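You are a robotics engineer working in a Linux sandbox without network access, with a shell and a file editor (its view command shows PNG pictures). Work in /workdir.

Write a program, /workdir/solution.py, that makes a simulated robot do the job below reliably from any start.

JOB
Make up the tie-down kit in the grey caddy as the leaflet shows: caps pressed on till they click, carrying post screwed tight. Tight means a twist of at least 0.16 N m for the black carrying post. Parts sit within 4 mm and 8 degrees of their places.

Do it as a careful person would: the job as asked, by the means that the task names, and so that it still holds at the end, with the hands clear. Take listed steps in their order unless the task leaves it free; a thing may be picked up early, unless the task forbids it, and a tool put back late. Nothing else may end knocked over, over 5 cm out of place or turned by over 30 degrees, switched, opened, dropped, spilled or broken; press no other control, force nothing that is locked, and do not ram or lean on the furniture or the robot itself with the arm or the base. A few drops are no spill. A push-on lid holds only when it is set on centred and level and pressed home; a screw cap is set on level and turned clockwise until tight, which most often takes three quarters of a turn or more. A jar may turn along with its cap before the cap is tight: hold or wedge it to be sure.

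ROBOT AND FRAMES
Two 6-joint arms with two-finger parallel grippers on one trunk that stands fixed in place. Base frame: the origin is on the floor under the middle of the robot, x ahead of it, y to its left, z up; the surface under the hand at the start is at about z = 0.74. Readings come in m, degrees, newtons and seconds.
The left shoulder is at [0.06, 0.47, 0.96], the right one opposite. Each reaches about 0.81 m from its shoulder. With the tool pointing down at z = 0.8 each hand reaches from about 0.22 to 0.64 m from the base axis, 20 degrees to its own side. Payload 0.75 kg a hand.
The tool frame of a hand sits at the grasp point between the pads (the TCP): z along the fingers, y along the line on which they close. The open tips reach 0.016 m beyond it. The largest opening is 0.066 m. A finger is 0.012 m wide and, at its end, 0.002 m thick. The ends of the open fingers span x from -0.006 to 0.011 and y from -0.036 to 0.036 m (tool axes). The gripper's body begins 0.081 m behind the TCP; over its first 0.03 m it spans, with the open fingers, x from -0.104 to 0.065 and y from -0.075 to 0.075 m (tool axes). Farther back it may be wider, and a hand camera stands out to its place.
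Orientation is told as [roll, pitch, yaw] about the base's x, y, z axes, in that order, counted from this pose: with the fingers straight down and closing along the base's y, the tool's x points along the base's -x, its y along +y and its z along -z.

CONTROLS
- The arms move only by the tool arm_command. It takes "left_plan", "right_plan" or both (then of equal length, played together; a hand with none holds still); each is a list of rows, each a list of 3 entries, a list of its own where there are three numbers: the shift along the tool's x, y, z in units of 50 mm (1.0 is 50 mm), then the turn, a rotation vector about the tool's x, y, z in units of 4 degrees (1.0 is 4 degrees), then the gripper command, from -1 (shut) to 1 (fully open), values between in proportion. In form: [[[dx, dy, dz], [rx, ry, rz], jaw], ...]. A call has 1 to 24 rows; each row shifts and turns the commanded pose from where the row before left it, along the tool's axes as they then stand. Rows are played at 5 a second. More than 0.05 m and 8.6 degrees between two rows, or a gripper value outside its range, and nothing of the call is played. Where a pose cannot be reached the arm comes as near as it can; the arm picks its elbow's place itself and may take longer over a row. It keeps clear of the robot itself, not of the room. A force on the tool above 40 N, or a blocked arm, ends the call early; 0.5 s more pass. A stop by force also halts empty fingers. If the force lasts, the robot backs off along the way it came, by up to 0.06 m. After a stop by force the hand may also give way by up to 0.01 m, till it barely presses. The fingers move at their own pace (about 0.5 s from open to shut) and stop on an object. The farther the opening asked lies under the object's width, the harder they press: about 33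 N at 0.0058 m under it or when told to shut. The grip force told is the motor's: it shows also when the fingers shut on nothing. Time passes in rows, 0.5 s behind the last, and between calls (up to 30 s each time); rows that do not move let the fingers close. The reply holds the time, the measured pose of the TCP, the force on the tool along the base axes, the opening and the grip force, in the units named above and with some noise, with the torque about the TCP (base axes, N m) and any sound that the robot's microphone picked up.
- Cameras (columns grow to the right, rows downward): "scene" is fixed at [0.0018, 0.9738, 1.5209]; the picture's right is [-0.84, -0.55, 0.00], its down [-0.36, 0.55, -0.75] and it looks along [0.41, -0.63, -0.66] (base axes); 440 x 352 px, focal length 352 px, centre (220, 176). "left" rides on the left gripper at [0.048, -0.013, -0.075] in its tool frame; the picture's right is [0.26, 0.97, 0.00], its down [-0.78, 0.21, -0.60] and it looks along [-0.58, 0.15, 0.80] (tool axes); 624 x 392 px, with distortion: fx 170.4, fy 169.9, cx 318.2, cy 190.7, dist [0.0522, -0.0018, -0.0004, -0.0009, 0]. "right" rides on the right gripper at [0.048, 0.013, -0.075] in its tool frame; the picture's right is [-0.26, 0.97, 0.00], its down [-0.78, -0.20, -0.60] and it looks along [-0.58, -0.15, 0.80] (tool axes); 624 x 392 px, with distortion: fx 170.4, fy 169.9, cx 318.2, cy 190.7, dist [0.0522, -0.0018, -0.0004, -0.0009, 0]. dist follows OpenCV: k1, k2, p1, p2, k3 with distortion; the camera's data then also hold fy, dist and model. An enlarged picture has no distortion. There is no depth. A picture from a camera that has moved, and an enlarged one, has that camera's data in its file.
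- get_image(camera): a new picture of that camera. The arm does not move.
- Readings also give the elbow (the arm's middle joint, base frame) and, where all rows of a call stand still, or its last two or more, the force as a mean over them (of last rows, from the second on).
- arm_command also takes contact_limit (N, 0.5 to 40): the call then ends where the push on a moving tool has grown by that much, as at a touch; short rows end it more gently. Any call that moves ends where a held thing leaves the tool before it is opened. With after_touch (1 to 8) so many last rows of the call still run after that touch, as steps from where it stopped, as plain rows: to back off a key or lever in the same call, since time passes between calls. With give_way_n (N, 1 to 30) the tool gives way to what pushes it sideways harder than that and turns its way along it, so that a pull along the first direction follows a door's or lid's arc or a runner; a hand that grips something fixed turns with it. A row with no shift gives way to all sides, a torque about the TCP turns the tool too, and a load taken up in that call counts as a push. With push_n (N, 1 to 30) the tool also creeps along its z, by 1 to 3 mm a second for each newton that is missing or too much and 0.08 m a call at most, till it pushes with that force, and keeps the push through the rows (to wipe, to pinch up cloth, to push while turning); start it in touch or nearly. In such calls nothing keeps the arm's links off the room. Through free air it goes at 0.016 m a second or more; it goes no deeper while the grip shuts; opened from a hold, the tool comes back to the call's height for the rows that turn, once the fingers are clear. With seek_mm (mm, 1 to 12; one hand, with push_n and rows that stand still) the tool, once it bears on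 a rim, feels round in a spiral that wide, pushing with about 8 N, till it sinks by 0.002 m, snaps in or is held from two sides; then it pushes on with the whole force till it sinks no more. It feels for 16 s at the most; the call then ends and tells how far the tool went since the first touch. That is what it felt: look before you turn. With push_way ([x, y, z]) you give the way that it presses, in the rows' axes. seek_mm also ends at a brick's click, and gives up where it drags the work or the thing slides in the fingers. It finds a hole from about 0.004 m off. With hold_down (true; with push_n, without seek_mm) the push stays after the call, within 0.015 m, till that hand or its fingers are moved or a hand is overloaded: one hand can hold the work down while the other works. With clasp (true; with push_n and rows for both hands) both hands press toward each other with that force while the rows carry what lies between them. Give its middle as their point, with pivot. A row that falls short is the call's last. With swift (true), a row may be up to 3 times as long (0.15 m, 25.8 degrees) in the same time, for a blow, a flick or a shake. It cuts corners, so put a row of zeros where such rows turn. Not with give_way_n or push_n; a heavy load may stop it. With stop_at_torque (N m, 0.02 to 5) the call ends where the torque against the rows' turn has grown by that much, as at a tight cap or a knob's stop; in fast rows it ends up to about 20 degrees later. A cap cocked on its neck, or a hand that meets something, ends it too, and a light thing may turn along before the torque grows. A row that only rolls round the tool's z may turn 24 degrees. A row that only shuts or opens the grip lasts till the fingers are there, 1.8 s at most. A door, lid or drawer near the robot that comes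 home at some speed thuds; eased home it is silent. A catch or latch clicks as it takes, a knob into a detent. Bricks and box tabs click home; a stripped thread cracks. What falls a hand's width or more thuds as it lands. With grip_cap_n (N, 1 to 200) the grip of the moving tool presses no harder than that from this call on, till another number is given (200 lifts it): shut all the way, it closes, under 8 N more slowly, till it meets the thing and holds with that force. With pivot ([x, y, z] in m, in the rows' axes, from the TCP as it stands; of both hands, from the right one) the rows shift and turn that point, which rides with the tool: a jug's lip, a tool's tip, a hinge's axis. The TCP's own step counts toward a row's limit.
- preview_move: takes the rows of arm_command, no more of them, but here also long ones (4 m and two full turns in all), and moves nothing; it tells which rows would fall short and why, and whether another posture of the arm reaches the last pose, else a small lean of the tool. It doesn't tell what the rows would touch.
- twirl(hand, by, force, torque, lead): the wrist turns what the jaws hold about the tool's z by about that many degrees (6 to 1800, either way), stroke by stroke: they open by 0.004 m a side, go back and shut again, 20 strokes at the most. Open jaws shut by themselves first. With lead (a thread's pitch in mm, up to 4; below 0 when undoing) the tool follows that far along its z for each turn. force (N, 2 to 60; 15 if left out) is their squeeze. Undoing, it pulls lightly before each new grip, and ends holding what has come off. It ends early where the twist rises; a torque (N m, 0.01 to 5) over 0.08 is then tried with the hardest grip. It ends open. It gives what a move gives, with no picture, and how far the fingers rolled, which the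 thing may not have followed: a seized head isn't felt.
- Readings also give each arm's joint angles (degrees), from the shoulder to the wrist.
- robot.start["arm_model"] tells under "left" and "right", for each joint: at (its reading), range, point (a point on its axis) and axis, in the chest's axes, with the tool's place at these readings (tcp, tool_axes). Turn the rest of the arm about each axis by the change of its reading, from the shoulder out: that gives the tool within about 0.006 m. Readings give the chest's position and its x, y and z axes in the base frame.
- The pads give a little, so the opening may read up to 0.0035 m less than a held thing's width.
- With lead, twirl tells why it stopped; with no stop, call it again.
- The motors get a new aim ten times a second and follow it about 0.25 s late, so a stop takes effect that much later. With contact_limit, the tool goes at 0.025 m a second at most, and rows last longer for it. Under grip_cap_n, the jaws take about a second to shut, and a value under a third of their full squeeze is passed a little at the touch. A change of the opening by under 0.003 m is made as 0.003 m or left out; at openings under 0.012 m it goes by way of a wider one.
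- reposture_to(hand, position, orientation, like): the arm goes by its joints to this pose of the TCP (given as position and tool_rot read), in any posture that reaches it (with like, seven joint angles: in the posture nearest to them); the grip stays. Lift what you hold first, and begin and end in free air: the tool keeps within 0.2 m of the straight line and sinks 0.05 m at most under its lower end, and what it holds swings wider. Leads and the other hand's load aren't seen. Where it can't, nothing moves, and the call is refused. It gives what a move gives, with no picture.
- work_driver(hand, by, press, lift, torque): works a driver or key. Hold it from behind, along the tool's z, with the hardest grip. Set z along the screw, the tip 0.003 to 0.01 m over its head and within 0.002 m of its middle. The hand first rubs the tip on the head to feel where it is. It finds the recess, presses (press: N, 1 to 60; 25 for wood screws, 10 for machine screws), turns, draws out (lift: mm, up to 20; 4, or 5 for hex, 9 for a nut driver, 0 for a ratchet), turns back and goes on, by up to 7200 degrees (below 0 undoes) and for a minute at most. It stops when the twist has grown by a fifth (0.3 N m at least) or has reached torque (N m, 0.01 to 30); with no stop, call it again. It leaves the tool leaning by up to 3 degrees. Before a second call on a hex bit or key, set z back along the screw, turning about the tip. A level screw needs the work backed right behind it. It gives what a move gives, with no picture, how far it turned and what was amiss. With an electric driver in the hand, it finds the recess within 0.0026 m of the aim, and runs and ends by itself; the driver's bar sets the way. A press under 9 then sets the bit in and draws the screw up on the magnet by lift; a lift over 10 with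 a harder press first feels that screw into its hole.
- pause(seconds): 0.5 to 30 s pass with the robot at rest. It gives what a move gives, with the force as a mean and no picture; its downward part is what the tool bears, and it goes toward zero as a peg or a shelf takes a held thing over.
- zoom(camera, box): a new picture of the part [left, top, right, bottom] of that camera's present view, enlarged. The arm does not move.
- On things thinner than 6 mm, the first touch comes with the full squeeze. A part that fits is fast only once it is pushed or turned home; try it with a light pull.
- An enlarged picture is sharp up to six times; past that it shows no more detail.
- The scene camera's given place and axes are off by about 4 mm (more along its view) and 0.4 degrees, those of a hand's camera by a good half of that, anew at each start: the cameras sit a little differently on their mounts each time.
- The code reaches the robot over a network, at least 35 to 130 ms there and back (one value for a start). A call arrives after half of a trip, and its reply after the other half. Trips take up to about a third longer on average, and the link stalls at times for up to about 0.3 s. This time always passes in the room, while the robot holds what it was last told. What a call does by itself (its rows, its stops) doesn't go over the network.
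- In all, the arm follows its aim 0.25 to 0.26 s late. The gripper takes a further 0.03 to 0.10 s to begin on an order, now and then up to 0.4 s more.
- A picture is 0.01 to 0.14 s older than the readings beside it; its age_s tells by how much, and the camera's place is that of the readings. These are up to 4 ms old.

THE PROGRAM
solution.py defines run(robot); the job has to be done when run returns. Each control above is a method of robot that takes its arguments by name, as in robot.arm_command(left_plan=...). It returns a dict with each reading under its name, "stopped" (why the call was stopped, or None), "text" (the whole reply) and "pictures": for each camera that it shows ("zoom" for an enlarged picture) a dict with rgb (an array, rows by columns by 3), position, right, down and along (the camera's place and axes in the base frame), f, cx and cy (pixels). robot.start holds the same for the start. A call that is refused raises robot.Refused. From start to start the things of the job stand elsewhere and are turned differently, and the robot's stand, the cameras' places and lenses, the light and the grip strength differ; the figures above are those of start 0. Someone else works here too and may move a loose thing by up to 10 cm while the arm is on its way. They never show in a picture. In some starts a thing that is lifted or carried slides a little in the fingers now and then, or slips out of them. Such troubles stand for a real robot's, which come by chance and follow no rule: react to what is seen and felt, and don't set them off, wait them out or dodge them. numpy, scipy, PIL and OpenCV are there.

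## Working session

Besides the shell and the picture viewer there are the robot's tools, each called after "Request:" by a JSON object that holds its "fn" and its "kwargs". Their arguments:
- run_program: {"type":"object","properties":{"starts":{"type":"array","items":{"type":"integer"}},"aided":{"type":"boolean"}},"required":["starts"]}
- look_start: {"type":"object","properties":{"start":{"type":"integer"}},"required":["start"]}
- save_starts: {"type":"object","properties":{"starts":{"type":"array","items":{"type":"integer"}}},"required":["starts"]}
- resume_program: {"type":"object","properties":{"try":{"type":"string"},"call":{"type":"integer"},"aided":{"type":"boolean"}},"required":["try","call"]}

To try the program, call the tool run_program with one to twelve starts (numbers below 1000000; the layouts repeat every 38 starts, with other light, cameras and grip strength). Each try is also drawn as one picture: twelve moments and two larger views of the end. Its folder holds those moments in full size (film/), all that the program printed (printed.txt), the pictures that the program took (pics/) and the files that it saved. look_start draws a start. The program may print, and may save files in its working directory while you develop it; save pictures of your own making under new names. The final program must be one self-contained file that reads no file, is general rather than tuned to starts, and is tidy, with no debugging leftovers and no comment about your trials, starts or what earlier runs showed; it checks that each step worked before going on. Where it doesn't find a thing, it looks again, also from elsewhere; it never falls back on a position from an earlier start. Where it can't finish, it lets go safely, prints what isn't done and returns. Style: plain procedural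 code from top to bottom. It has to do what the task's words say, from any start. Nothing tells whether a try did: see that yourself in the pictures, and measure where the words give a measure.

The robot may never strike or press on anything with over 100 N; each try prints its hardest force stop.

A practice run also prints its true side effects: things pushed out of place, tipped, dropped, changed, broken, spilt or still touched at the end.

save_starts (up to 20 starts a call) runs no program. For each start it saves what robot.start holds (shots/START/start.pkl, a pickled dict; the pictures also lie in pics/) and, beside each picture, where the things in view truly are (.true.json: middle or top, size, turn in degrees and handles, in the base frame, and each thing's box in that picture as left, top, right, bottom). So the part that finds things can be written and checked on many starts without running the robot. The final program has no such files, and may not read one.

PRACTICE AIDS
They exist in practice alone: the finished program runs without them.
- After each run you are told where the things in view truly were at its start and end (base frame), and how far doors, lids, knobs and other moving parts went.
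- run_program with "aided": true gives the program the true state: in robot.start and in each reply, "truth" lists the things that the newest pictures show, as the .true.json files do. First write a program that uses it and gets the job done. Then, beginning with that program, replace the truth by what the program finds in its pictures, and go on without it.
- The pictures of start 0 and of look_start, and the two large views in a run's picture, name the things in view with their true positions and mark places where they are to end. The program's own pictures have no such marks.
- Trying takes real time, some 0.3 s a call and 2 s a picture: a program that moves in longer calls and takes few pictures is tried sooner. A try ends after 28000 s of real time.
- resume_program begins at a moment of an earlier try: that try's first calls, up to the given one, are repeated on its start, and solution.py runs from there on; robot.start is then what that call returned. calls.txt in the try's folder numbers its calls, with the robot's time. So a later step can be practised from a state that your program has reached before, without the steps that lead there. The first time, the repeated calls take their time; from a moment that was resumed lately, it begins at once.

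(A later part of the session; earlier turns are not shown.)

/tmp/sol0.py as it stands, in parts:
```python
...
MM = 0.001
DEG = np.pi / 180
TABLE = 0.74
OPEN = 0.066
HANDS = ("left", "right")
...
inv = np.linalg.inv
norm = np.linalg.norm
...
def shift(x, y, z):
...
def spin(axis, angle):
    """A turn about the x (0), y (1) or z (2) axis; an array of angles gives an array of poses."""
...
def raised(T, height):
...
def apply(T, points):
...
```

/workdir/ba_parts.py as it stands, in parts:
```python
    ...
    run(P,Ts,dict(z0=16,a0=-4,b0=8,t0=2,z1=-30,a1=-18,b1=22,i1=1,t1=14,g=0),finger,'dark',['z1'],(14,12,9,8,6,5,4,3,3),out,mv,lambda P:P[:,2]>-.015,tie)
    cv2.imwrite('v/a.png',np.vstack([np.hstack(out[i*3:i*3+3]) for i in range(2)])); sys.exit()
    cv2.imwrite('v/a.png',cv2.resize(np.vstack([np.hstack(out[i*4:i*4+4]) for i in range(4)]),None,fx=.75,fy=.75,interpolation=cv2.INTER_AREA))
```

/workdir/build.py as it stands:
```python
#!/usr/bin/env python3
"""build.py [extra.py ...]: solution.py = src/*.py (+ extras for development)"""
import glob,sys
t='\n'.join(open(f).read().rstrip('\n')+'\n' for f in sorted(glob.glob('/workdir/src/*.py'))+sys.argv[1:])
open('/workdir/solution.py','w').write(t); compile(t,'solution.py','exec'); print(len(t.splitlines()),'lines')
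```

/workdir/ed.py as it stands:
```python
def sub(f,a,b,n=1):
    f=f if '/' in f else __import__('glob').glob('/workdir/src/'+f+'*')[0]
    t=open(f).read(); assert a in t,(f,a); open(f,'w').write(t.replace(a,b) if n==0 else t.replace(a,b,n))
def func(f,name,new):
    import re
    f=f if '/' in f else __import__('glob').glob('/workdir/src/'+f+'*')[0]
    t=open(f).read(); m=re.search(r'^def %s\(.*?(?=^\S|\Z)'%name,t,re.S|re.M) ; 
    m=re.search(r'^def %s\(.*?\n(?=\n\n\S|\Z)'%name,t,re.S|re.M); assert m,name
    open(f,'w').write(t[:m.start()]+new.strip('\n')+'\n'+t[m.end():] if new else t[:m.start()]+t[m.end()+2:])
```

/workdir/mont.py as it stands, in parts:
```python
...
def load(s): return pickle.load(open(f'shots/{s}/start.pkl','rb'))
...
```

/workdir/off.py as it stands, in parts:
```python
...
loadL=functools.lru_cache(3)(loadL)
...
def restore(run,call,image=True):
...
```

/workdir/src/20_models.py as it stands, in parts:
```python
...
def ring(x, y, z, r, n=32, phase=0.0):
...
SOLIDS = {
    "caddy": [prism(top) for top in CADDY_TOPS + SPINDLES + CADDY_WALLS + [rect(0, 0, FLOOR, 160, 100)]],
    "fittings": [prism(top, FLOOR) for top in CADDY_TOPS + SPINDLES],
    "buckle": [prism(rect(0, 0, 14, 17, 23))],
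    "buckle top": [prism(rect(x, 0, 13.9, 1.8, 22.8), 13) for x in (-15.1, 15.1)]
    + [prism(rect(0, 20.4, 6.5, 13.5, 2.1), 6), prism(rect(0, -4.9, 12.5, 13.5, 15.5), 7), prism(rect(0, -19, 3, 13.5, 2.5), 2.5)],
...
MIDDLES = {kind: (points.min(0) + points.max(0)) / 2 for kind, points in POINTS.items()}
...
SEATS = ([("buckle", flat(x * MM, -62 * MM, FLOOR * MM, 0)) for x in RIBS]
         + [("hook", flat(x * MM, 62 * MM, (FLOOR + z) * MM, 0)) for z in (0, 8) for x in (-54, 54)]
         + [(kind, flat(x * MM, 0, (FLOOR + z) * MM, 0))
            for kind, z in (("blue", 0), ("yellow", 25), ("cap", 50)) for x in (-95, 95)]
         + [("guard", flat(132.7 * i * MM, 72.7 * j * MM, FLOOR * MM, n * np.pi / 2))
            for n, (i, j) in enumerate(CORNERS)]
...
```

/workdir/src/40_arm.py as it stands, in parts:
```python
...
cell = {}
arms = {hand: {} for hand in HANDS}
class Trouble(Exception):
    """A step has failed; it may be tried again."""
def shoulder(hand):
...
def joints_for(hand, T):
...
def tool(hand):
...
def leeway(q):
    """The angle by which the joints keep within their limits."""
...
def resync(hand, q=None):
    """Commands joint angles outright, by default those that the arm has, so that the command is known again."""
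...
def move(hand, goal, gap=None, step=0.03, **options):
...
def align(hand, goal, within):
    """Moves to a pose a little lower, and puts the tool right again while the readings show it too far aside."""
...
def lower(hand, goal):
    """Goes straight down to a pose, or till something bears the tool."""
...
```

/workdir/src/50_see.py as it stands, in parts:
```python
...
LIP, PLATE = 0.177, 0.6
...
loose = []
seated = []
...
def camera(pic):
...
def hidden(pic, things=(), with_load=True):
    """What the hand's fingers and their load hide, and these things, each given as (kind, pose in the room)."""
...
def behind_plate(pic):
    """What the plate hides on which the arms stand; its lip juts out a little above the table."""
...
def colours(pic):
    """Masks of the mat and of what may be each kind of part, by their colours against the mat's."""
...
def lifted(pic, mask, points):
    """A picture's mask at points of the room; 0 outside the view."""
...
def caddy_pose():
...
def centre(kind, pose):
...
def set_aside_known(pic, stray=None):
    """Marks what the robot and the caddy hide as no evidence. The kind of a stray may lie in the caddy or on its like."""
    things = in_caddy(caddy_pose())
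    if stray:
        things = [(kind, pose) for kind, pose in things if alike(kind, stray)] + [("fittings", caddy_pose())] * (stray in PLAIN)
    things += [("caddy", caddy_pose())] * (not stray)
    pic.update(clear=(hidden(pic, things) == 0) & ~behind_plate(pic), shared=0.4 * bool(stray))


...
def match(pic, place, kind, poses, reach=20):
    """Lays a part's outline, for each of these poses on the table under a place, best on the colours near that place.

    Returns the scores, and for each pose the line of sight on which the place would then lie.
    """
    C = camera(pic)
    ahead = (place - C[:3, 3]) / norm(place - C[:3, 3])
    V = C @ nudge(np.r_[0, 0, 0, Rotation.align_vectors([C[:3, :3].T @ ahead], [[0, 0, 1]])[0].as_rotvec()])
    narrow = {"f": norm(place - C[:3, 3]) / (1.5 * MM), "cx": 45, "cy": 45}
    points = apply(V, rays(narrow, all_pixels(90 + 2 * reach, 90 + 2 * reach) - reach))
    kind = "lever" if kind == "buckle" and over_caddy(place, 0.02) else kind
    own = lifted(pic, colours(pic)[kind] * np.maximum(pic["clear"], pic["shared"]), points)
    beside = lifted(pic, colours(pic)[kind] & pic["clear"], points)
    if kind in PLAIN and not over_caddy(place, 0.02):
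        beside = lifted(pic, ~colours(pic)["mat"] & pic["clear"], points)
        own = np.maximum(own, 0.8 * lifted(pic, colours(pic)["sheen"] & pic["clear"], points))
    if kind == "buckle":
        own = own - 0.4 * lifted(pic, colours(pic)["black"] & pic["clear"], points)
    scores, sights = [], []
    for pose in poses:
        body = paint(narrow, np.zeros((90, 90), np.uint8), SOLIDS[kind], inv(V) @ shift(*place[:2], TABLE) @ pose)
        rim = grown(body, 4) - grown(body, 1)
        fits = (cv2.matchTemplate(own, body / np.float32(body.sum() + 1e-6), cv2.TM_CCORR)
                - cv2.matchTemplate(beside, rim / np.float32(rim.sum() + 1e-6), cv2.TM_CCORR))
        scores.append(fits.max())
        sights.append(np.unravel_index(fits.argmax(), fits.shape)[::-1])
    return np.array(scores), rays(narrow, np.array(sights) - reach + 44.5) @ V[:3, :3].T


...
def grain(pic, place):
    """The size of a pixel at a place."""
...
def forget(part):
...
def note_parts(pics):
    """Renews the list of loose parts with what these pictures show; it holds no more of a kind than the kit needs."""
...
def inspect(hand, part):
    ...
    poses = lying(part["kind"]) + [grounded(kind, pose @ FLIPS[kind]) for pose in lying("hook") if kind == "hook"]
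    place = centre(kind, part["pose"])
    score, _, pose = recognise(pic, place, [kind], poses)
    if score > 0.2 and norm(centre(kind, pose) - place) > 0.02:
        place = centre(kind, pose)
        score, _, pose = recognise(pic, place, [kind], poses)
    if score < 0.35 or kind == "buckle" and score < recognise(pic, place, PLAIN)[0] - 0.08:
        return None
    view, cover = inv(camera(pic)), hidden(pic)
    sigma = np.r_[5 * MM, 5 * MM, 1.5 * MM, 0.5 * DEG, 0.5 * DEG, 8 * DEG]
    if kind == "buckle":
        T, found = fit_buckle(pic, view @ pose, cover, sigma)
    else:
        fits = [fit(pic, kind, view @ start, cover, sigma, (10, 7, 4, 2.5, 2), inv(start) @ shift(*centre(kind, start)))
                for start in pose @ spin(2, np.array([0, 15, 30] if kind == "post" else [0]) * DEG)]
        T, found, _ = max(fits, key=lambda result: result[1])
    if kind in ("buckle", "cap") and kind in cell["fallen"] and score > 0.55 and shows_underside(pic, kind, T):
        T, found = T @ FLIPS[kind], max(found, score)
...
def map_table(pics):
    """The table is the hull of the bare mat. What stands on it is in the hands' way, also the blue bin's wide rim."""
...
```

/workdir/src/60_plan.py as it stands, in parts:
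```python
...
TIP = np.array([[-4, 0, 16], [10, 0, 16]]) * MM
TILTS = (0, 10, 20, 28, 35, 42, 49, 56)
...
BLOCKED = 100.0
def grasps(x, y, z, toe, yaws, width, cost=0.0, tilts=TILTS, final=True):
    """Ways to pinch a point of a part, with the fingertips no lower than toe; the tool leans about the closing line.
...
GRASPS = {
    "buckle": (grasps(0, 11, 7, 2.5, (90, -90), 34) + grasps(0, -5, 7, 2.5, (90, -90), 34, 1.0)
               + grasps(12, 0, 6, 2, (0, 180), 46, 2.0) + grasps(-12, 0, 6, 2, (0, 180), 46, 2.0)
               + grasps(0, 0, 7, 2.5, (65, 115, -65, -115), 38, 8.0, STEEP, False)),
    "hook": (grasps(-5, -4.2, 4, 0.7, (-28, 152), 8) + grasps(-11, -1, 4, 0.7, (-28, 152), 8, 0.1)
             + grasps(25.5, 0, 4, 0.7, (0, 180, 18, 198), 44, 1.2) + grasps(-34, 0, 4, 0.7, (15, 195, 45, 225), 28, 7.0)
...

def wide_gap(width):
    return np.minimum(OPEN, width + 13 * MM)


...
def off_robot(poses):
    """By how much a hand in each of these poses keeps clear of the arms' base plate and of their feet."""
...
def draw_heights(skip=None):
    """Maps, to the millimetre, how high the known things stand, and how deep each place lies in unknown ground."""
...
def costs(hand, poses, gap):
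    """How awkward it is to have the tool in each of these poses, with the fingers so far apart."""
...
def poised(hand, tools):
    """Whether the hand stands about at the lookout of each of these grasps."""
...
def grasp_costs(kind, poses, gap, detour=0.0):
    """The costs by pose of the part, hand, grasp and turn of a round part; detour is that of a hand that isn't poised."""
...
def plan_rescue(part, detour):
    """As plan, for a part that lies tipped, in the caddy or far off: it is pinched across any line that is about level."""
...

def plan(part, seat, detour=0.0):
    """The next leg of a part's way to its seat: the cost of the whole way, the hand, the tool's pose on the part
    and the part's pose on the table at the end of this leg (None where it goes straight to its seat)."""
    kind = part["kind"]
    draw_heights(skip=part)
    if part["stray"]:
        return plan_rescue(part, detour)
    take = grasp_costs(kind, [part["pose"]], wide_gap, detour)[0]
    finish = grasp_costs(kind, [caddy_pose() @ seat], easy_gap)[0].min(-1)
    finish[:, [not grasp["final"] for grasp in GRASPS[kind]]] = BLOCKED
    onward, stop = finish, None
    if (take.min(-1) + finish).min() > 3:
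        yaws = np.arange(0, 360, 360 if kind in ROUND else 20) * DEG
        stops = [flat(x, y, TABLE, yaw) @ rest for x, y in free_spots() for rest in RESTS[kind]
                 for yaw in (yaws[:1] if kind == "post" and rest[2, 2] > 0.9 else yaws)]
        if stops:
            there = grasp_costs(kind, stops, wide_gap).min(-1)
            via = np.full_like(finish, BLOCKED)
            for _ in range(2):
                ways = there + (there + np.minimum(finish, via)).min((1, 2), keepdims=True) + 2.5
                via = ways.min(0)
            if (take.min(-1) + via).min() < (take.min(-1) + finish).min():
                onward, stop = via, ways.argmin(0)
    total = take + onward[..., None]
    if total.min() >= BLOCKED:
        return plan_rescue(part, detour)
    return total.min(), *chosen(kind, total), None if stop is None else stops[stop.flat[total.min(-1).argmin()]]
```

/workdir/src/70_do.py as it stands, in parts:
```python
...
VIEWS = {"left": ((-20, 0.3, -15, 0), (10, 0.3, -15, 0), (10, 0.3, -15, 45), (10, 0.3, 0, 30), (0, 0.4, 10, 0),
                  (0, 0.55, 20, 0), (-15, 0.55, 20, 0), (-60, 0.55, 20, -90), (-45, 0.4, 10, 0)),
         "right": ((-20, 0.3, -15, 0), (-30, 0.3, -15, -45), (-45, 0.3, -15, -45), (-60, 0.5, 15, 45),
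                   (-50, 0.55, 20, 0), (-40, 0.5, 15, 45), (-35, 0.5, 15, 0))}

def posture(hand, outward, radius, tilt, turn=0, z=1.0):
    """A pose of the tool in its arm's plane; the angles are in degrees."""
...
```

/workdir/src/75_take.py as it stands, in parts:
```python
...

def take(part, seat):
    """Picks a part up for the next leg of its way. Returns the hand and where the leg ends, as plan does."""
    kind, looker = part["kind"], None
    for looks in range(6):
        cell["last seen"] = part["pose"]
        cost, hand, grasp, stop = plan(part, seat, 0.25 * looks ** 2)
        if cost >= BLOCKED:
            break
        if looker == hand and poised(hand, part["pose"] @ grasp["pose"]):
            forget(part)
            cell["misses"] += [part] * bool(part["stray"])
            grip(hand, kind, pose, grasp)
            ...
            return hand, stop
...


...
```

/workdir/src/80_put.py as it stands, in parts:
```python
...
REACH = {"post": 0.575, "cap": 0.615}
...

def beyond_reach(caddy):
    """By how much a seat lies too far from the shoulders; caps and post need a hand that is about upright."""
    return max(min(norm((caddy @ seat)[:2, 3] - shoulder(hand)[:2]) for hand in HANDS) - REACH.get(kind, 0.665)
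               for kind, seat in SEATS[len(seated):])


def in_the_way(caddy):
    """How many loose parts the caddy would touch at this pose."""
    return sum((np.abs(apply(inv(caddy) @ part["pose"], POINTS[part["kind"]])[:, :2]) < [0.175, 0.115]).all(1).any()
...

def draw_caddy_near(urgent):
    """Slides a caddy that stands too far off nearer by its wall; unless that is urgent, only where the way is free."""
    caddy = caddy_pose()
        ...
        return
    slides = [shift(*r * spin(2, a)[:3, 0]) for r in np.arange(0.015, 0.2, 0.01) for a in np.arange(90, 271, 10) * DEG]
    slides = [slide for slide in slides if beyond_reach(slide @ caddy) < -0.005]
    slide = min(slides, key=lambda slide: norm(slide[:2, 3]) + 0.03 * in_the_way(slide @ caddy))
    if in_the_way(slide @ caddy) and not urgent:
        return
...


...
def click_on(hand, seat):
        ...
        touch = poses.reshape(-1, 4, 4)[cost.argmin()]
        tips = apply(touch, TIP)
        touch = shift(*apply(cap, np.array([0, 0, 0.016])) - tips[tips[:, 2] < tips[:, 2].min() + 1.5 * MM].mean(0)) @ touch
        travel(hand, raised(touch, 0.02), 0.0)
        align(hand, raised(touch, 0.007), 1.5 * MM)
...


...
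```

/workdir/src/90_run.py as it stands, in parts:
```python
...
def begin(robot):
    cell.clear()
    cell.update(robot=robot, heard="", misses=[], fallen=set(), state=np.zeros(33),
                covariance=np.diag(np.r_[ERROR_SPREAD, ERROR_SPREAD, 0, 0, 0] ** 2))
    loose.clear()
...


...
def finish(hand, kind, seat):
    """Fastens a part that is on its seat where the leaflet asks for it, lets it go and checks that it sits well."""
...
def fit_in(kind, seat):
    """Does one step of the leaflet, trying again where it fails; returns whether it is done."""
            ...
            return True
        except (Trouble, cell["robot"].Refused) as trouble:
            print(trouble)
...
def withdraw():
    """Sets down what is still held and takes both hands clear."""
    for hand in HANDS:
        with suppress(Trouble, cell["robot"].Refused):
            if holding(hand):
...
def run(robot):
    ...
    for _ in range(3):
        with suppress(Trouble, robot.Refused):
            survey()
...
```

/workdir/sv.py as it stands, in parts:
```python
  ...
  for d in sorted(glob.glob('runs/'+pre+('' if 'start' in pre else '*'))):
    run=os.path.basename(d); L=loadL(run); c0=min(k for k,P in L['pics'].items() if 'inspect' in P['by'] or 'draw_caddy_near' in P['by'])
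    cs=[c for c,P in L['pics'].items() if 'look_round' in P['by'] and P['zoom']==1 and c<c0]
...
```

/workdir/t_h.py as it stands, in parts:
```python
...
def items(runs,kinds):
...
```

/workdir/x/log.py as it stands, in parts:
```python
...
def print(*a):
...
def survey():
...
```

```bash
cd /workdir && cat > t68.py <<'EOF'
exec(open('off.py').read())
np.set_printoptions(precision=0,suppress=True,linewidth=220)
restore('028_start103',114,False); L=loadL('028_start103')
for h in HANDS: arms[h]['errors'][:]=0
lens={h:dict(L['calls'][[c for c,P in L['pics'].items() if P['hand']==h and P['zoom']==1][0]-1][2]['pictures']['zoom'],rgb=np.zeros((388,624,3),np.uint8)) for h in HANDS}
xs=np.array([.175,.2,.23,.27]); ys=np.arange(-.55,.96,.05); P=np.array([[(x,y,TABLE+.01) for y in ys] for x in xs])
def cover(h,v):
    T=posture(h,*v); q=joints_for(h,T)
    if leeway(q)<4*DEG or off_robot(T)<.02: return None
    p=dict(lens[h],hand=h,q=q,gap=OPEN,load=None); clear=(hidden(p)==0)&~behind_plate(p)
    vis=np.mean([lifted(p,clear,P+d) for d in np.r_[ring(0,0,0,22,8),ring(0,0,0,10,4)]],0); g=np.array([[grain(p,x) for x in r] for r in P])
    return (vis>.9)*np.clip((.003-g)/.0012,0,1)
tot=sum(cover(h,v) for h in HANDS for v in VIEWS[h]); print(ys*100); print(tot*10)
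cand=[(h,(o,r,t,u)) for h in HANDS for o in (-60,-45,-30,-15,0,15,30,45) for r in (.3,.36,.42) for t in (-15,0) for u in (-135,-90,90,135)]
cv={c:cover(*c) for c in cand}; cv={c:v for c,v in cv.items() if v is not None}
for _ in range(5):
    c=max(cv,key=lambda c:np.sqrt(np.minimum(tot+cv[c],2.5)).sum()); tot=tot+cv[c]; print(c,joints_for(c[0],posture(c[0],*c[1]))/DEG,'%.1f'%np.sqrt(np.minimum(tot,2.5)).mean()); print(tot[:2]*10)
EOF
(ulimit -v 3000000; timeout 570 python3 t68.py)
```

```text
[-55. -50. -45. -40. -35. -30. -25. -20. -15. -10.  -5.   0.   5.  10.  15.  20.  25.  30.  35.  40.  45.  50.  55.  60.  65.  70.  75.  80.  85.  90.  95.]
[[ 0.  0.  0.  0.  0.  0.  0.  0.  0.  0.  0.  0.  0.  0.  0.  0.  0.  0.  0.  0.  0.  0.  0.  0. 10. 10. 10. 10. 10. 10. 10.]
 [10. 10. 10. 20. 30. 30. 20. 29. 28. 27. 27. 46. 25. 24. 34. 33. 33. 42. 31. 31. 30. 30. 20. 20. 20. 20. 10. 10. 10. 10. 10.]
 [10. 10. 10. 30. 30. 30. 30. 29. 28. 27. 53. 52. 40. 29. 28. 37. 46. 34. 33. 32. 41. 30. 30. 30. 20. 20. 20. 20. 20. 10. 10.]
 [10. 10. 20. 30. 30. 30. 40. 38. 46. 54. 53. 41. 50. 59. 58. 56. 45. 54. 63. 62. 51. 50. 50. 40. 30. 30. 20. 20. 20. 10. 10.]]
('right', (15, 0.42, -15, 135)) [-15.  23.  71.  -0. 101. 135.] 1.2
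[[ 3.  4.  0.  0.  6.  7.  7.  8.  9. 10. 10. 10. 10.  0.  0.  0.  0.  0.  0.  0.  0.  0.  0.  0. 10. 10. 10. 10. 10. 10. 10.]
 [14. 15. 10. 26. 37. 38. 28. 39. 38. 37. 37. 56. 35. 24. 34. 33. 33. 42. 31. 31. 30. 30. 20. 20. 20. 20. 10. 10. 10. 10. 10.]]
('left', (15, 0.42, -15, -135)) [  15.   23.   71.    0.  101. -135.] 1.3
[[ 3.  4.  0.  0.  6.  7.  7.  8.  9. 10. 20. 20. 20. 10.  9.  8.  7.  7.  6.  0.  0.  4.  3.  3. 13. 13. 13. 13. 10. 10. 10.]
 [14. 15. 10. 26. 37. 38. 28. 39. 38. 37. 37. 66. 45. 34. 44. 42. 41. 49. 38. 37. 30. 35. 24. 24. 24. 23. 13. 10. 10. 10. 10.]]
('left', (45, 0.36, -15, -135)) [  45.   11.   89.    0.   95. -135.] 1.4
[[ 3.  4.  0.  0.  6.  7.  7.  8.  9. 10. 20. 20. 20. 10.  9.  8.  7.  7.  6.  0.  0.  4.  3. 10. 21. 21. 13. 13. 20. 20. 20.]
 [16. 17. 12. 29. 40. 41. 32. 42. 42. 42. 41. 71. 50. 40. 49. 48. 47. 56. 45. 44. 37. 42. 32. 32. 33. 33. 23. 20. 20. 20. 20.]]
('right', (0, 0.42, -15, 90)) [  0.  23.  71.   0. 101.  90.] 1.4
[[10. 12. 10. 10. 16.  7.  7.  8.  9. 10. 20. 20. 20. 10.  9.  8.  7.  7.  6.  0.  0.  4.  3. 10. 21. 21. 13. 13. 20. 20. 20.]
 [23. 25. 22. 39. 50. 41. 32. 42. 42. 42. 41. 71. 50. 40. 49. 48. 47. 56. 45. 44. 37. 42. 32. 32. 33. 33. 23. 20. 20. 20. 20.]]
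('left', (15, 0.42, -15, -135)) [  15.   23.   71.    0.  101. -135.] 1.5
[[10. 12. 10. 10. 16.  7.  7.  8.  9. 10. 30. 30. 30. 19. 18. 16. 15. 13. 12.  0.  0.  8.  7. 13. 23. 24. 15. 15. 20. 20. 20.]
 [23. 25. 22. 39. 50. 41. 32. 42. 42. 42. 41. 81. 60. 50. 59. 57. 55. 63. 51. 50. 37. 47. 36. 36. 36. 37. 27. 20. 20. 20. 20.]]
```

```bash
cd /workdir && sed -i 's/for o in (-60,-45,-30,-15,0,15,30,45) for r in (.3,.36,.42)/for o in (-60,-45,-30,-15,0) for r in (.3,.36,.42,.46)/; s/return (vis>.9)\*/return np.clip((vis-.5)*2,0,1)*/; s/for _ in range(5)/for _ in range(4)/; s/tot=tot+cv\[c\];/tot=tot+cv.pop(c);/' t68.py && (ulimit -v 3000000; timeout 570 python3 t68.py)
```

```text
[-55. -50. -45. -40. -35. -30. -25. -20. -15. -10.  -5.   0.   5.  10.  15.  20.  25.  30.  35.  40.  45.  50.  55.  60.  65.  70.  75.  80.  85.  90.  95.]
[[ 0.  3.  3.  7.  7.  7.  5.  6.  6.  6.  5.  9.  4.  7.  7.  8.  7. 10. 10. 10. 10. 13.  7.  5. 10. 10. 10. 10. 10. 10. 10.]
 [10. 10. 10. 27. 30. 30. 32. 29. 28. 27. 31. 46. 30. 31. 34. 33. 39. 43. 39. 35. 38. 33. 27. 20. 18. 18. 15. 15. 13. 10. 10.]
 [10. 10. 17. 29. 30. 30. 28. 33. 32. 32. 50. 51. 47. 34. 41. 47. 49. 42. 34. 42. 44. 33. 33. 30. 22. 20. 20. 20. 20. 10. 10.]
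 [10. 10. 20. 30. 30. 35. 40. 38. 46. 52. 52. 49. 50. 59. 62. 56. 56. 55. 63. 62. 51. 50. 48. 47. 35. 33. 23. 20. 20. 17. 10.]]
('left', (-60, 0.42, -15, 135)) [-60.  23.  71.  -0. 101. 135.] 1.4
[[ 0.  3.  3.  7.  7.  7.  9.  9.  9.  9.  9. 12.  7. 10. 10. 11. 10. 13. 13. 13. 13. 16. 10.  8. 18. 19. 19. 19. 19. 19. 19.]
 [10. 10. 10. 27. 30. 30. 38. 39. 38. 37. 41. 56. 40. 41. 44. 43. 49. 52. 49. 45. 48. 43. 37. 30. 28. 28. 25. 25. 23. 20. 20.]]
('right', (-45, 0.3, 0, -135)) [  45.  -10.  113.   -0.   77. -135.] 1.4
[[ 3.  7.  7.  7.  7. 10. 12. 12. 12.  9.  9. 14. 10. 13. 13. 14. 13. 16. 16. 16. 16. 19. 13. 11. 18. 19. 19. 19. 19. 19. 19.]
 [20. 20. 20. 37. 35. 40. 48. 49. 48. 42. 47. 65. 49. 50. 53. 53. 59. 62. 59. 55. 58. 53. 47. 30. 28. 28. 25. 25. 23. 20. 20.]]
('left', (-60, 0.46, -15, 135)) [-60.  33.  55.  -0. 107. 135.] 1.5
[[ 3.  7.  7.  7.  7. 13. 15. 15. 16. 13. 12. 17. 13. 16. 16. 16. 15. 19. 19. 19. 19. 21. 15. 13. 25. 28. 28. 28. 28. 26. 25.]
 [20. 20. 20. 37. 35. 48. 58. 59. 58. 52. 57. 75. 59. 60. 63. 62. 68. 71. 68. 64. 67. 62. 56. 39. 38. 38. 35. 34. 33. 29. 29.]]
('right', (0, 0.36, -15, 135)) [  0.  11.  89.   0.  95. 135.] 1.5
[[ 7. 10. 11. 12. 13. 20. 21. 23. 23. 19. 19. 17. 13. 16. 16. 16. 15. 19. 19. 19. 19. 21. 15. 13. 25. 28. 28. 28. 28. 26. 25.]
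 [25. 26. 27. 45. 44. 58. 68. 69. 68. 62. 67. 75. 59. 60. 63. 62. 68. 71. 68. 64. 67. 62. 56. 39. 38. 38. 35. 34. 33. 29. 29.]]
```

```bash
cd /workdir && cat > e.py <<'EOF'
from ed import *
sub('70','''(-60, 0.55, 20, -90), (-45, 0.4, 10, 0)),''','''(-60, 0.55, 20, -90), (-45, 0.4, 10, 0),
                  (-45, 0.42, -15, 135), (-5, 0.38, -15, 155)),''')
sub('70','''(-35, 0.5, 15, 0))}''','''(-35, 0.5, 15, 0), (-45, 0.42, -15, -135), (-5, 0.38, -15, -155))}''')
sub('50','''    pic.update(clear=(hidden(pic, things) == 0) & ~behind_plate(pic), shared=0.4 * bool(stray))
''','''    plate = behind_plate(pic)
    pic.update(clear=(hidden(pic, things) == 0) & ~plate, plate=plate, shared=0.4 * bool(stray))
''')
sub('50','''    own = lifted(pic, colours(pic)[kind] * np.maximum(pic["clear"], pic["shared"]), points)
''','''    own = lifted(pic, np.where(pic["plate"], 0.4, colours(pic)[kind] * np.maximum(pic["clear"], pic["shared"])), points)
''')
sub('/workdir/t68.py',"cand=","sys.exit()\ncand=")
EOF
PYTHONPATH=. python3 e.py; (ulimit -v 3000000; timeout 570 python3 t68.py); cat > t69.py <<'EOF'
# a later survey: t69.py run lo hi
exec(open('off.py').read())
np.set_printoptions(precision=0,suppress=True,linewidth=200)
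run=sys.argv[1]; L=loadL(run); lo,hi=map(int,sys.argv[2:4])
cs=[c for c,P in L['pics'].items() if P['by'][-1] in('look_round','look_near') and P['zoom']==1 and lo<=c<=hi]
pics=[restore(run,c) for c in cs]; restore(run,cs[-1],False)
if len(cs)>8: loose.clear(); map_table(pics)
note_parts(pics)
print(' '.join('%s(%.0f,%.0f|%.2f)' % (p['kind'], *centre(p['kind'], p['pose'])[:2] / MM, p['score']) for p in sorted(loose, key=lambda p: p['kind'])))
for p in loose:
    if centre(p['kind'],p['pose'])[0]<.22:
        seat=[s for k,s in SEATS[len(seated):] if k==p['kind']][0]; r=plan(p,seat); G=p['pose']@r[2]['pose'] if r[2] else np.eye(4)
        print(p['kind'],'yaw %.0f'%(np.arctan2(p['pose'][1,0],p['pose'][0,0])/DEG),'cost %.1f %s w%.0f tilt %.0f'%(r[0],r[1],r[2]['width']/MM if r[2] else 0,np.arccos(-G[2,2]*.9999)/DEG),G[:3,3]/MM)
EOF
(ulimit -v 3000000; timeout 570 python3 t69.py 028_start103 295 359;  python3 t69.py 028_start103 190 200; python3 t69.py 028_start80 1 80)
```

```text
[-55. -50. -45. -40. -35. -30. -25. -20. -15. -10.  -5.   0.   5.  10.  15.  20.  25.  30.  35.  40.  45.  50.  55.  60.  65.  70.  75.  80.  85.  90.  95.]
[[ 4. 11. 10. 10.  9.  9. 10. 10. 10.  9.  5.  9.  4. 10. 11. 12. 11. 12. 13. 17. 17. 17. 11. 17. 30. 30. 30. 30. 30. 17. 10.]
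 [20. 20. 36. 44. 35. 38. 43. 43. 41. 35. 31. 46. 30. 39. 43. 43. 50. 52. 49. 49. 53. 45. 41. 40. 38. 38. 35. 35. 30. 10. 10.]
 [29. 20. 37. 56. 54. 54. 51. 56. 51. 51. 59. 59. 55. 51. 60. 69. 68. 60. 52. 65. 66. 45. 52. 50. 42. 40. 40. 40. 20. 10. 10.]
 [30. 30. 39. 48. 57. 61. 65. 58. 66. 72. 72. 69. 70. 79. 82. 76. 80. 81. 90. 79. 69. 70. 68. 67. 55. 53. 42. 20. 20. 17. 10.]]
blue(316,591|0.78) blue(494,358|0.75) buckle(172,83|0.61) cap(416,541|0.87) cap(626,416|0.85) guard(432,467|0.78) guard(219,603|0.76) guard(263,370|0.71) guard(369,435|0.65) hook(434,-256|0.91) hook(527,-180|0.83) hook(427,-137|0.81) hook(531,-292|0.77) post(263,-11|0.74) yellow(356,348|0.77) yellow(247,257|0.74)
guard yaw -30 cost 9.2 left w4 tilt 10 [229. 618. 784.]
buckle yaw 40 cost 100.0 left w0 tilt 179 [0. 0. 0.]
blue(316,593|0.78) blue(495,361|0.71) buckle(218,-88|0.69) buckle(559,-400|0.59) buckle(173,82|0.53) cap(629,416|0.86) cap(417,541|0.86) guard(432,466|0.77) guard(681,525|0.75) guard(366,438|0.69) guard(219,600|0.61) hook(428,-138|0.82) hook(435,-257|0.82) hook(527,-180|0.80) hook(533,-289|0.77) post(259,-7|0.66) yellow(246,257|0.82) yellow(356,349|0.76)
buckle yaw 10 cost 4.6 left w46 tilt 10 [229. -86. 759.]
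guard yaw -30 cost 5.4 left w4 tilt 28 [228. 617. 785.]
buckle yaw 40 cost 100.0 left w0 tilt 179 [0. 0. 0.]
blue(472,524|0.74) blue(514,369|0.73) buckle(301,-420|0.93) buckle(247,73|0.71) buckle(554,-337|0.69) buckle(379,-120|0.59) cap(537,599|0.78) cap(410,369|0.73) guard(396,685|0.71) guard(367,573|0.70) guard(210,364|0.67) guard(272,573|0.62) hook(394,-268|0.87) hook(260,-297|0.84) hook(530,-203|0.78) hook(567,-50|0.63) post(286,-157|0.76) yellow(322,443|0.79) yellow(638,393|0.70)
guard yaw -160 cost 0.8 left w7 tilt 10 [225. 349. 783.]
```

```bash
cd /workdir && python3 - <<'EOF'
import pickle
L=pickle.load(open('/workdir/runs/028_start80/L.pkl','rb'))
S=set()
for c in L['calls'][:100]:
    for t in c[2].get('truth') or []:
        if 'guard' in t['name']: S.add((tuple(t['centre']),t['yaw']))
print(S); print([t['centre'] for t in L['final'] if 'guard' in t['name']])
EOF
cat > e.py <<'EOF'
from ed import *
sub('/workdir/t69.py',"restore(run,cs[-1],False)","restore(run,max(cs[-1],min(k for k,P in L['pics'].items() if 'inspect' in P['by'])),False)")
EOF
PYTHONPATH=. python3 e.py; python3 t69.py 028_start80 1 80; python3 t69.py 028_start80 900 987
```

```text
{((0.279, 0.569, 0.762), 37.0), ((0.371, 0.58, 0.762), -123.0), ((0.403, 0.692, 0.762), -57.0), ((0.204, 0.506, 0.762), 68.0)}
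[[0.204, 0.506, 0.762], [0.336, 0.284, 0.77], [0.483, 0.014, 0.77], [0.484, 0.283, 0.77]]
blue(526,375|0.75) blue(486,530|0.74) buckle(307,-392|0.93) buckle(385,-95|0.79) buckle(258,75|0.78) buckle(555,-310|0.71) cap(422,363|0.80) cap(550,605|0.80) guard(209,504|0.87) guard(410,693|0.73) guard(377,578|0.71) guard(285,569|0.62) hook(530,-179|0.89) hook(394,-241|0.87) hook(573,-27|0.86) hook(268,-268|0.85) post(287,-128|0.76) yellow(334,439|0.80) yellow(653,405|0.74)
guard yaw -100 cost 10.8 left w4 tilt 20 [208. 485. 783.]
guard(208,504|0.89) post(284,-127|0.76)
guard yaw -100 cost 4.4 left w4 tilt 20 [208. 485. 783.]
```

```bash
cd /workdir && cat > e.py <<'EOF'
from ed import *
sub('60','''def plan(part, seat, detour=0.0):''','''def plan_drag(part, detour):
    """As plan, for a flat part under the plate's lip: the shut fingertips press on what juts out and drag it clear."""
    kind, pose = part["kind"], part["pose"]
    tops = np.vstack([solid.mean(0) + (solid - solid.mean(0)) * [0.72, 0.72, 0] for solid in SOLIDS[kind]])
    spots = apply(pose, raised(np.eye(4), MIDDLES[kind][2])[:3, 3] + tops)
    spots = spots[np.argsort(-spots[:, 0])[:len(spots) // 2:len(spots) // 16 + 1]]
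    leans = [grasp["pose"] for grasp in grasps(0, 0, 0, 0, range(0, 360, 30), 0, 0.0, TILTS[2:])]
    tools = np.array([shift(*spot - lowest_tip(T)) @ T for spot in spots for T in leans])
    cost = np.array([costs(hand, tools, 0.0) + detour * ~poised(hand, tools) for hand in HANDS])
    h, n = np.unravel_index(cost.argmin(), cost.shape)
    stop = shift(max(0.025, LIP + 0.052 - centre(kind, pose)[0]), 0, 0) @ pose
    return cost.min() + 8, HANDS[h], {"pose": inv(pose) @ tools[n], "width": 0.0}, stop


def plan(part, seat, detour=0.0):''')
sub('60','''    if total.min() >= BLOCKED:
        return plan_rescue(part, detour)
    return total.min()''','''    if finish.min() >= BLOCKED:
        raise Trouble(f"the {kind}'s seat is out of reach")
    if total.min() >= BLOCKED:
        under_lip = kind not in ("guard", "post") and centre(kind, part["pose"])[0] < LIP + 0.04
        return (plan_drag if under_lip else plan_rescue)(part, detour)
    return total.min()''')
sub('60','''def wide_gap(width):''','''def lowest_tip(T):
    """Where the shut fingertips of a tool in this pose first touch a level top."""
    tips = apply(T, TIP)
    return tips[tips[:, 2] < tips[:, 2].min() + 1.5 * MM].mean(0)


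def wide_gap(width):''')
sub('60','spots = apply(pose, raised(np.eye(4), MIDDLES[kind][2])[:3, 3] + tops)','spots = apply(pose, tops * [1, 1, 0] + MIDDLES[kind] * [0, 0, 2])')
sub('80','''        tips = apply(touch, TIP)
        touch = shift(*apply(cap, np.array([0, 0, 0.016])) - tips[tips[:, 2] < tips[:, 2].min() + 1.5 * MM].mean(0)) @ touch
''','''        touch = shift(*apply(cap, np.array([0, 0, 0.016])) - lowest_tip(touch)) @ touch
''')
sub('75','''def take(part, seat):''','''def drag(hand, touch, way):
    """Presses the shut fingertips on a part and drags it along the table."""
    move(hand, raised(touch, 0.014), 0.0)
    align(hand, raised(touch, 0.007), 1.5 * MM)
    lower(hand, raised(touch, -3 * MM))
    move(hand, shift(*way) @ tool(hand), step=0.005, push_n=5, push_way=list(-tool(hand)[2, :3]))
    resync(hand)
    move(hand, raised(tool(hand), 0.02), step=0.01)


def take(part, seat):''')
sub('75','''        if looker == hand and poised(hand, part["pose"] @ grasp["pose"]):
            forget(part)
''','''        ready = looker == hand and poised(hand, part["pose"] @ grasp["pose"])
        if ready and not grasp["width"]:
            drag(hand, pose @ grasp["pose"], (stop - part["pose"])[:3, 3])
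            part["pose"], looker = stop, None
            continue
        if ready:
            forget(part)
''')
sub('75','for looks in range(6):','for looks in range(8):')
sub('50','view, cover = inv(camera(pic)), hidden(pic)\n','view, cover = inv(camera(pic)), hidden(pic) | pic["plate"]\n')
EOF
PYTHONPATH=. python3 e.py; (ulimit -v 3000000; timeout 570 python3 t69.py 028_start103 295 359 | tail -1); cat x/drop.py | head -50; ls x; sed -n 183,190p runs/028_start103/calls.txt | cut -c1-200
```

```text
buckle yaw 40 cost 10.9 left w0 tilt 35 [193.  78. 773.]
_insert = insert
_done = set()
def insert(hand, seat):
    load = arms[hand]['load']
    if len(seated) in _done: return _insert(hand, seat)
    _done.add(len(seated)); rng = np.random.default_rng(int(cell['state'][30] * 1e6) + len(seated))
    draw_heights(); pose = aim_for(hand, caddy_pose() @ seat)[0]
    goal = shift(*rng.uniform(-.05, .05, 2), 0.08 - seat[2, 3]) @ pose @ inv(load['held'])
    travel(hand, goal); stay(hand, 3, min(OPEN, load['width'] + .012)); stay(hand, 3, 0.0)
    print('DROPPED', load['kind'], centre(load['kind'], inv(caddy_pose()) @ load_pose(hand)) / MM)
    raise Trouble('dropped')
def trial(robot):
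    SEATS[:] = [SEATS[i] for i in (1, 4, 8, 10, 12, 14, 18)]
    global missing
    full = {'buckle': 3, 'hook': 3, 'blue': 1, 'yellow': 1, 'cap': 1, 'guard': 3, 'post': 0}
    _m = missing
    missing = lambda kind: _m(kind) + full[kind]
    _run(robot)
drop.py
flip.py
keep.py
lag.py
leaf.py
log.py
near.py
t1.py
t2.py
183 278.6 s reposture_to
184 279.4 s arm_command
185 279.4 s zoom
186 280.2 s reposture_to
187 281.2 s arm_command
188 283.1 s arm_command
189 286.4 s arm_command
190 287.1 s reposture_to
```

```bash
cd /workdir && cat > t70.py <<'EOF'
# finish cost by the seat's x
exec(open('off.py').read())
restore('028_start93',690,False); loose.clear(); cell['bare'][:]=True
for kind,n in (('buckle',0),('buckle',3),('hook',6),('blue',8),('cap',12),('guard',14),('guard',16),('post',18)):
    seated[:]=SEATS[:n]; seat=SEATS[n][1]; out=[]
    for x in (.19,.2,.21,.22,.23,.24,.26):
        cs=[]
        for y in (0,.15,.3):
          for yaw in (-100,-90,-80,90):
            c=np.array([x,y])-(spin(2,yaw*DEG)@seat)[:2,3]; cell['state'][30:]=*c,yaw*DEG; draw_heights()
            f=grasp_costs(kind,[caddy_pose()@seat],easy_gap)[0].min(-1); f[:,[not g['final'] for g in GRASPS[kind]]]=BLOCKED
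            cs.append(min(f.min(),99))
        out.append('%.2f: %.1f/%.0f'%(x,np.median(cs),max(cs)))
    print(kind,n,' | '.join(out))
EOF
(ulimit -v 3000000; timeout 570 python3 t70.py)
```

```text
buckle 0 0.19: 1.6/2 | 0.20: 0.4/1 | 0.21: 0.2/1 | 0.22: 0.1/0 | 0.23: 0.1/0 | 0.24: 0.1/0 | 0.26: 0.1/0
buckle 3 0.19: 1.6/2 | 0.20: 0.4/1 | 0.21: 0.2/1 | 0.22: 0.1/0 | 0.23: 0.1/0 | 0.24: 0.1/0 | 0.26: 0.1/0
hook 6 0.19: 99.0/99 | 0.20: 99.0/99 | 0.21: 6.6/8 | 0.22: 5.2/5 | 0.23: 2.4/3 | 0.24: 1.2/1 | 0.26: 0.2/1
blue 8 0.19: 2.1/2 | 0.20: 0.9/1 | 0.21: 0.4/0 | 0.22: 0.1/0 | 0.23: 0.1/0 | 0.24: 0.1/0 | 0.26: 0.0/0
cap 12 0.19: 2.1/2 | 0.20: 0.9/1 | 0.21: 0.2/0 | 0.22: 0.1/0 | 0.23: 0.0/0 | 0.24: 0.0/0 | 0.26: 0.0/0
guard 14 0.19: 51.0/99 | 0.20: 1.9/3 | 0.21: 1.0/2 | 0.22: 0.6/1 | 0.23: 0.3/0 | 0.24: 0.1/0 | 0.26: 0.1/0
guard 16 0.19: 2.2/3 | 0.20: 1.0/2 | 0.21: 0.3/1 | 0.22: 0.1/1 | 0.23: 0.1/0 | 0.24: 0.0/0 | 0.26: 0.0/0
post 18 0.19: 1.2/1 | 0.20: 0.2/0 | 0.21: 0.0/0 | 0.22: 0.0/0 | 0.23: 0.0/0 | 0.24: 0.0/0 | 0.26: 0.0/0
```

```bash
cd /workdir && cat > e.py <<'EOF'
from ed import *
func('80','beyond_reach','''
def beyond_reach(caddy):
    """By how much a seat lies too far from the shoulders, or too near the plate. Caps and post need an upright hand."""
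    places = np.array([(caddy @ seat)[:2, 3] for _, seat in SEATS[len(seated):]])
    far = np.min([norm(places - shoulder(hand)[:2], axis=1) for hand in HANDS], 0)
    reach = [REACH.get(kind, 0.665) for kind, _ in SEATS[len(seated):]]
    return max((far - reach).max(), LIP + 0.045 - places[:, 0].min())
''')
sub('80','''def draw_caddy_near(urgent):
    """Slides a caddy that stands too far off nearer by its wall; unless that is urgent, only where the way is free."""''','''def slide_caddy(urgent):
    """Slides a caddy that is out of reach into reach by its wall; unless that is urgent, only where the way is free."""''')
sub('80','''    slides = [shift(*r * spin(2, a)[:3, 0]) for r in np.arange(0.015, 0.2, 0.01) for a in np.arange(90, 271, 10) * DEG]
    slides = [slide for slide in slides if beyond_reach(slide @ caddy) < -0.005]
    slide = min(slides, key=lambda slide: norm(slide[:2, 3]) + 0.03 * in_the_way(slide @ caddy))
''','''    slides = [shift(*way) for mm in range(15, 200, 10) for way in ring(0, 0, 0, mm, 36)]
    slide = min(slides, key=lambda slide: norm(slide[:2, 3]) + 0.03 * in_the_way(slide @ caddy)
                + 50 * max(0, beyond_reach(slide @ caddy) + 0.006))
''')
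sub('90','draw_caddy_near','slide_caddy')
sub('90','except (Trouble, cell["robot"].Refused) as trouble:','except cell["failures"] as trouble:')
sub('90','suppress(Trouble, cell["robot"].Refused)','suppress(*cell["failures"])',0)
sub('90','suppress(Trouble, robot.Refused)','suppress(*cell["failures"])')
sub('90','''    cell.update(robot=robot, heard="", misses=[], fallen=set(), state=np.zeros(33),
                covariance''','''    cell.update(robot=robot, failures=(Trouble, robot.Refused, ValueError, cv2.error), heard="", misses=[], fallen=set(),
                state=np.zeros(33), covariance''')
sub('/workdir/sv.py',"'draw_caddy_near' in P['by']","'draw_caddy_near' in P['by'] or 'slide_caddy' in P['by']")
EOF
PYTHONPATH=. python3 e.py; cat > x/res.py <<'EOF'
def trial(robot):
    s = dict(robot.pause(seconds=0.5)); s['pictures'] = {h: robot.get_image(camera=h)['pictures'][h] for h in HANDS}
    robot.start = s
    begin(robot); seated[:] = SEATS[:1]; cell['state'][32] = -90 * DEG
    survey(); cell['last seen'] = caddy_pose()
    loose[:] = sorted(loose, key=lambda p: p['pose'][0, 3])
    keep = [p for p in loose if p['kind'] == 'buckle'][0]
    keep['score'] = 30
    fit_in(*SEATS[1]); withdraw()
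EOF
python3 build.py x/log.py x/res.py
```

```text
2198 lines
```

Request:
{"fn": "resume_program", "kwargs": {"try": "028_start103", "call": 187, "aided": true}}

```text
start 103: the program ran to its end; ended at 520 s after 169 calls; force stops 0; side effects: none; picture: runs/029_start103/film.png
truly, at the start (base frame, m): grey strap caddy middle [0.412, 0.098, 0.775], turned -89.0 degrees; black corner guard middle [0.218, 0.603, 0.762], turned 154.0 degrees; blue strap coil middle [0.315, 0.59, 0.752], turned 142.0 degrees; red strap hook middle [0.428, -0.137, 0.744], turned -84.0 degrees; cam buckle middle [0.358, -0.125, 0.747], turned 83.0 degrees; black corner guard middle [0.363, 0.436, 0.762], turned -19.0 degrees; blue strap coil middle [0.492, 0.359, 0.752], turned -2.0 degrees; red strap hook middle [0.434, -0.256, 0.744], turned -80.0 degrees; cam buckle middle [0.551, -0.387, 0.747], turned 110.0 degrees; black corner guard middle [0.432, 0.468, 0.762], turned -171.0 degrees; yellow strap coil middle [0.354, 0.348, 0.752], turned -124.0 degrees; red strap hook middle [0.526, -0.18, 0.744], turned -86.0 degrees; cam buckle middle [0.218, -0.087, 0.747], turned -164.0 degrees; black corner guard middle [0.263, 0.37, 0.762], turned -61.0 degrees; yellow strap coil middle [0.245, 0.255, 0.752], turned 37.0 degrees; red strap hook middle [0.531, -0.292, 0.744], turned 15.0 degrees
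truly, at the end (base frame, m): grey strap caddy middle [0.412, 0.098, 0.775], turned -89.0 degrees; black corner guard middle [0.218, 0.603, 0.762], turned 154.0 degrees; blue strap coil middle [0.315, 0.59, 0.752], turned 142.0 degrees; red strap hook middle [0.428, -0.137, 0.744], turned -84.0 degrees; cam buckle middle [0.35, 0.122, 0.755], turned -89.0 degrees; black corner guard middle [0.363, 0.436, 0.762], turned -19.0 degrees; blue strap coil middle [0.492, 0.359, 0.752], turned -2.0 degrees; red strap hook middle [0.434, -0.256, 0.744], turned -80.0 degrees; cam buckle middle [0.551, -0.387, 0.747], turned 110.0 degrees; black corner guard middle [0.432, 0.468, 0.762], turned -171.0 degrees; yellow strap coil middle [0.354, 0.348, 0.752], turned -124.0 degrees; red strap hook middle [0.526, -0.18, 0.744], turned -86.0 degrees; cam buckle middle [0.218, -0.087, 0.747], turned -164.0 degrees; black corner guard middle [0.263, 0.37, 0.762], turned -61.0 degrees; yellow strap coil middle [0.245, 0.255, 0.752], turned 37.0 degrees; red strap hook middle [0.531, -0.292, 0.744], turned 15.0 degrees
seated 2 real s 184  let go: found 0.96 0.7 mm aside, -0.8 mm above, 0.5 degrees
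```

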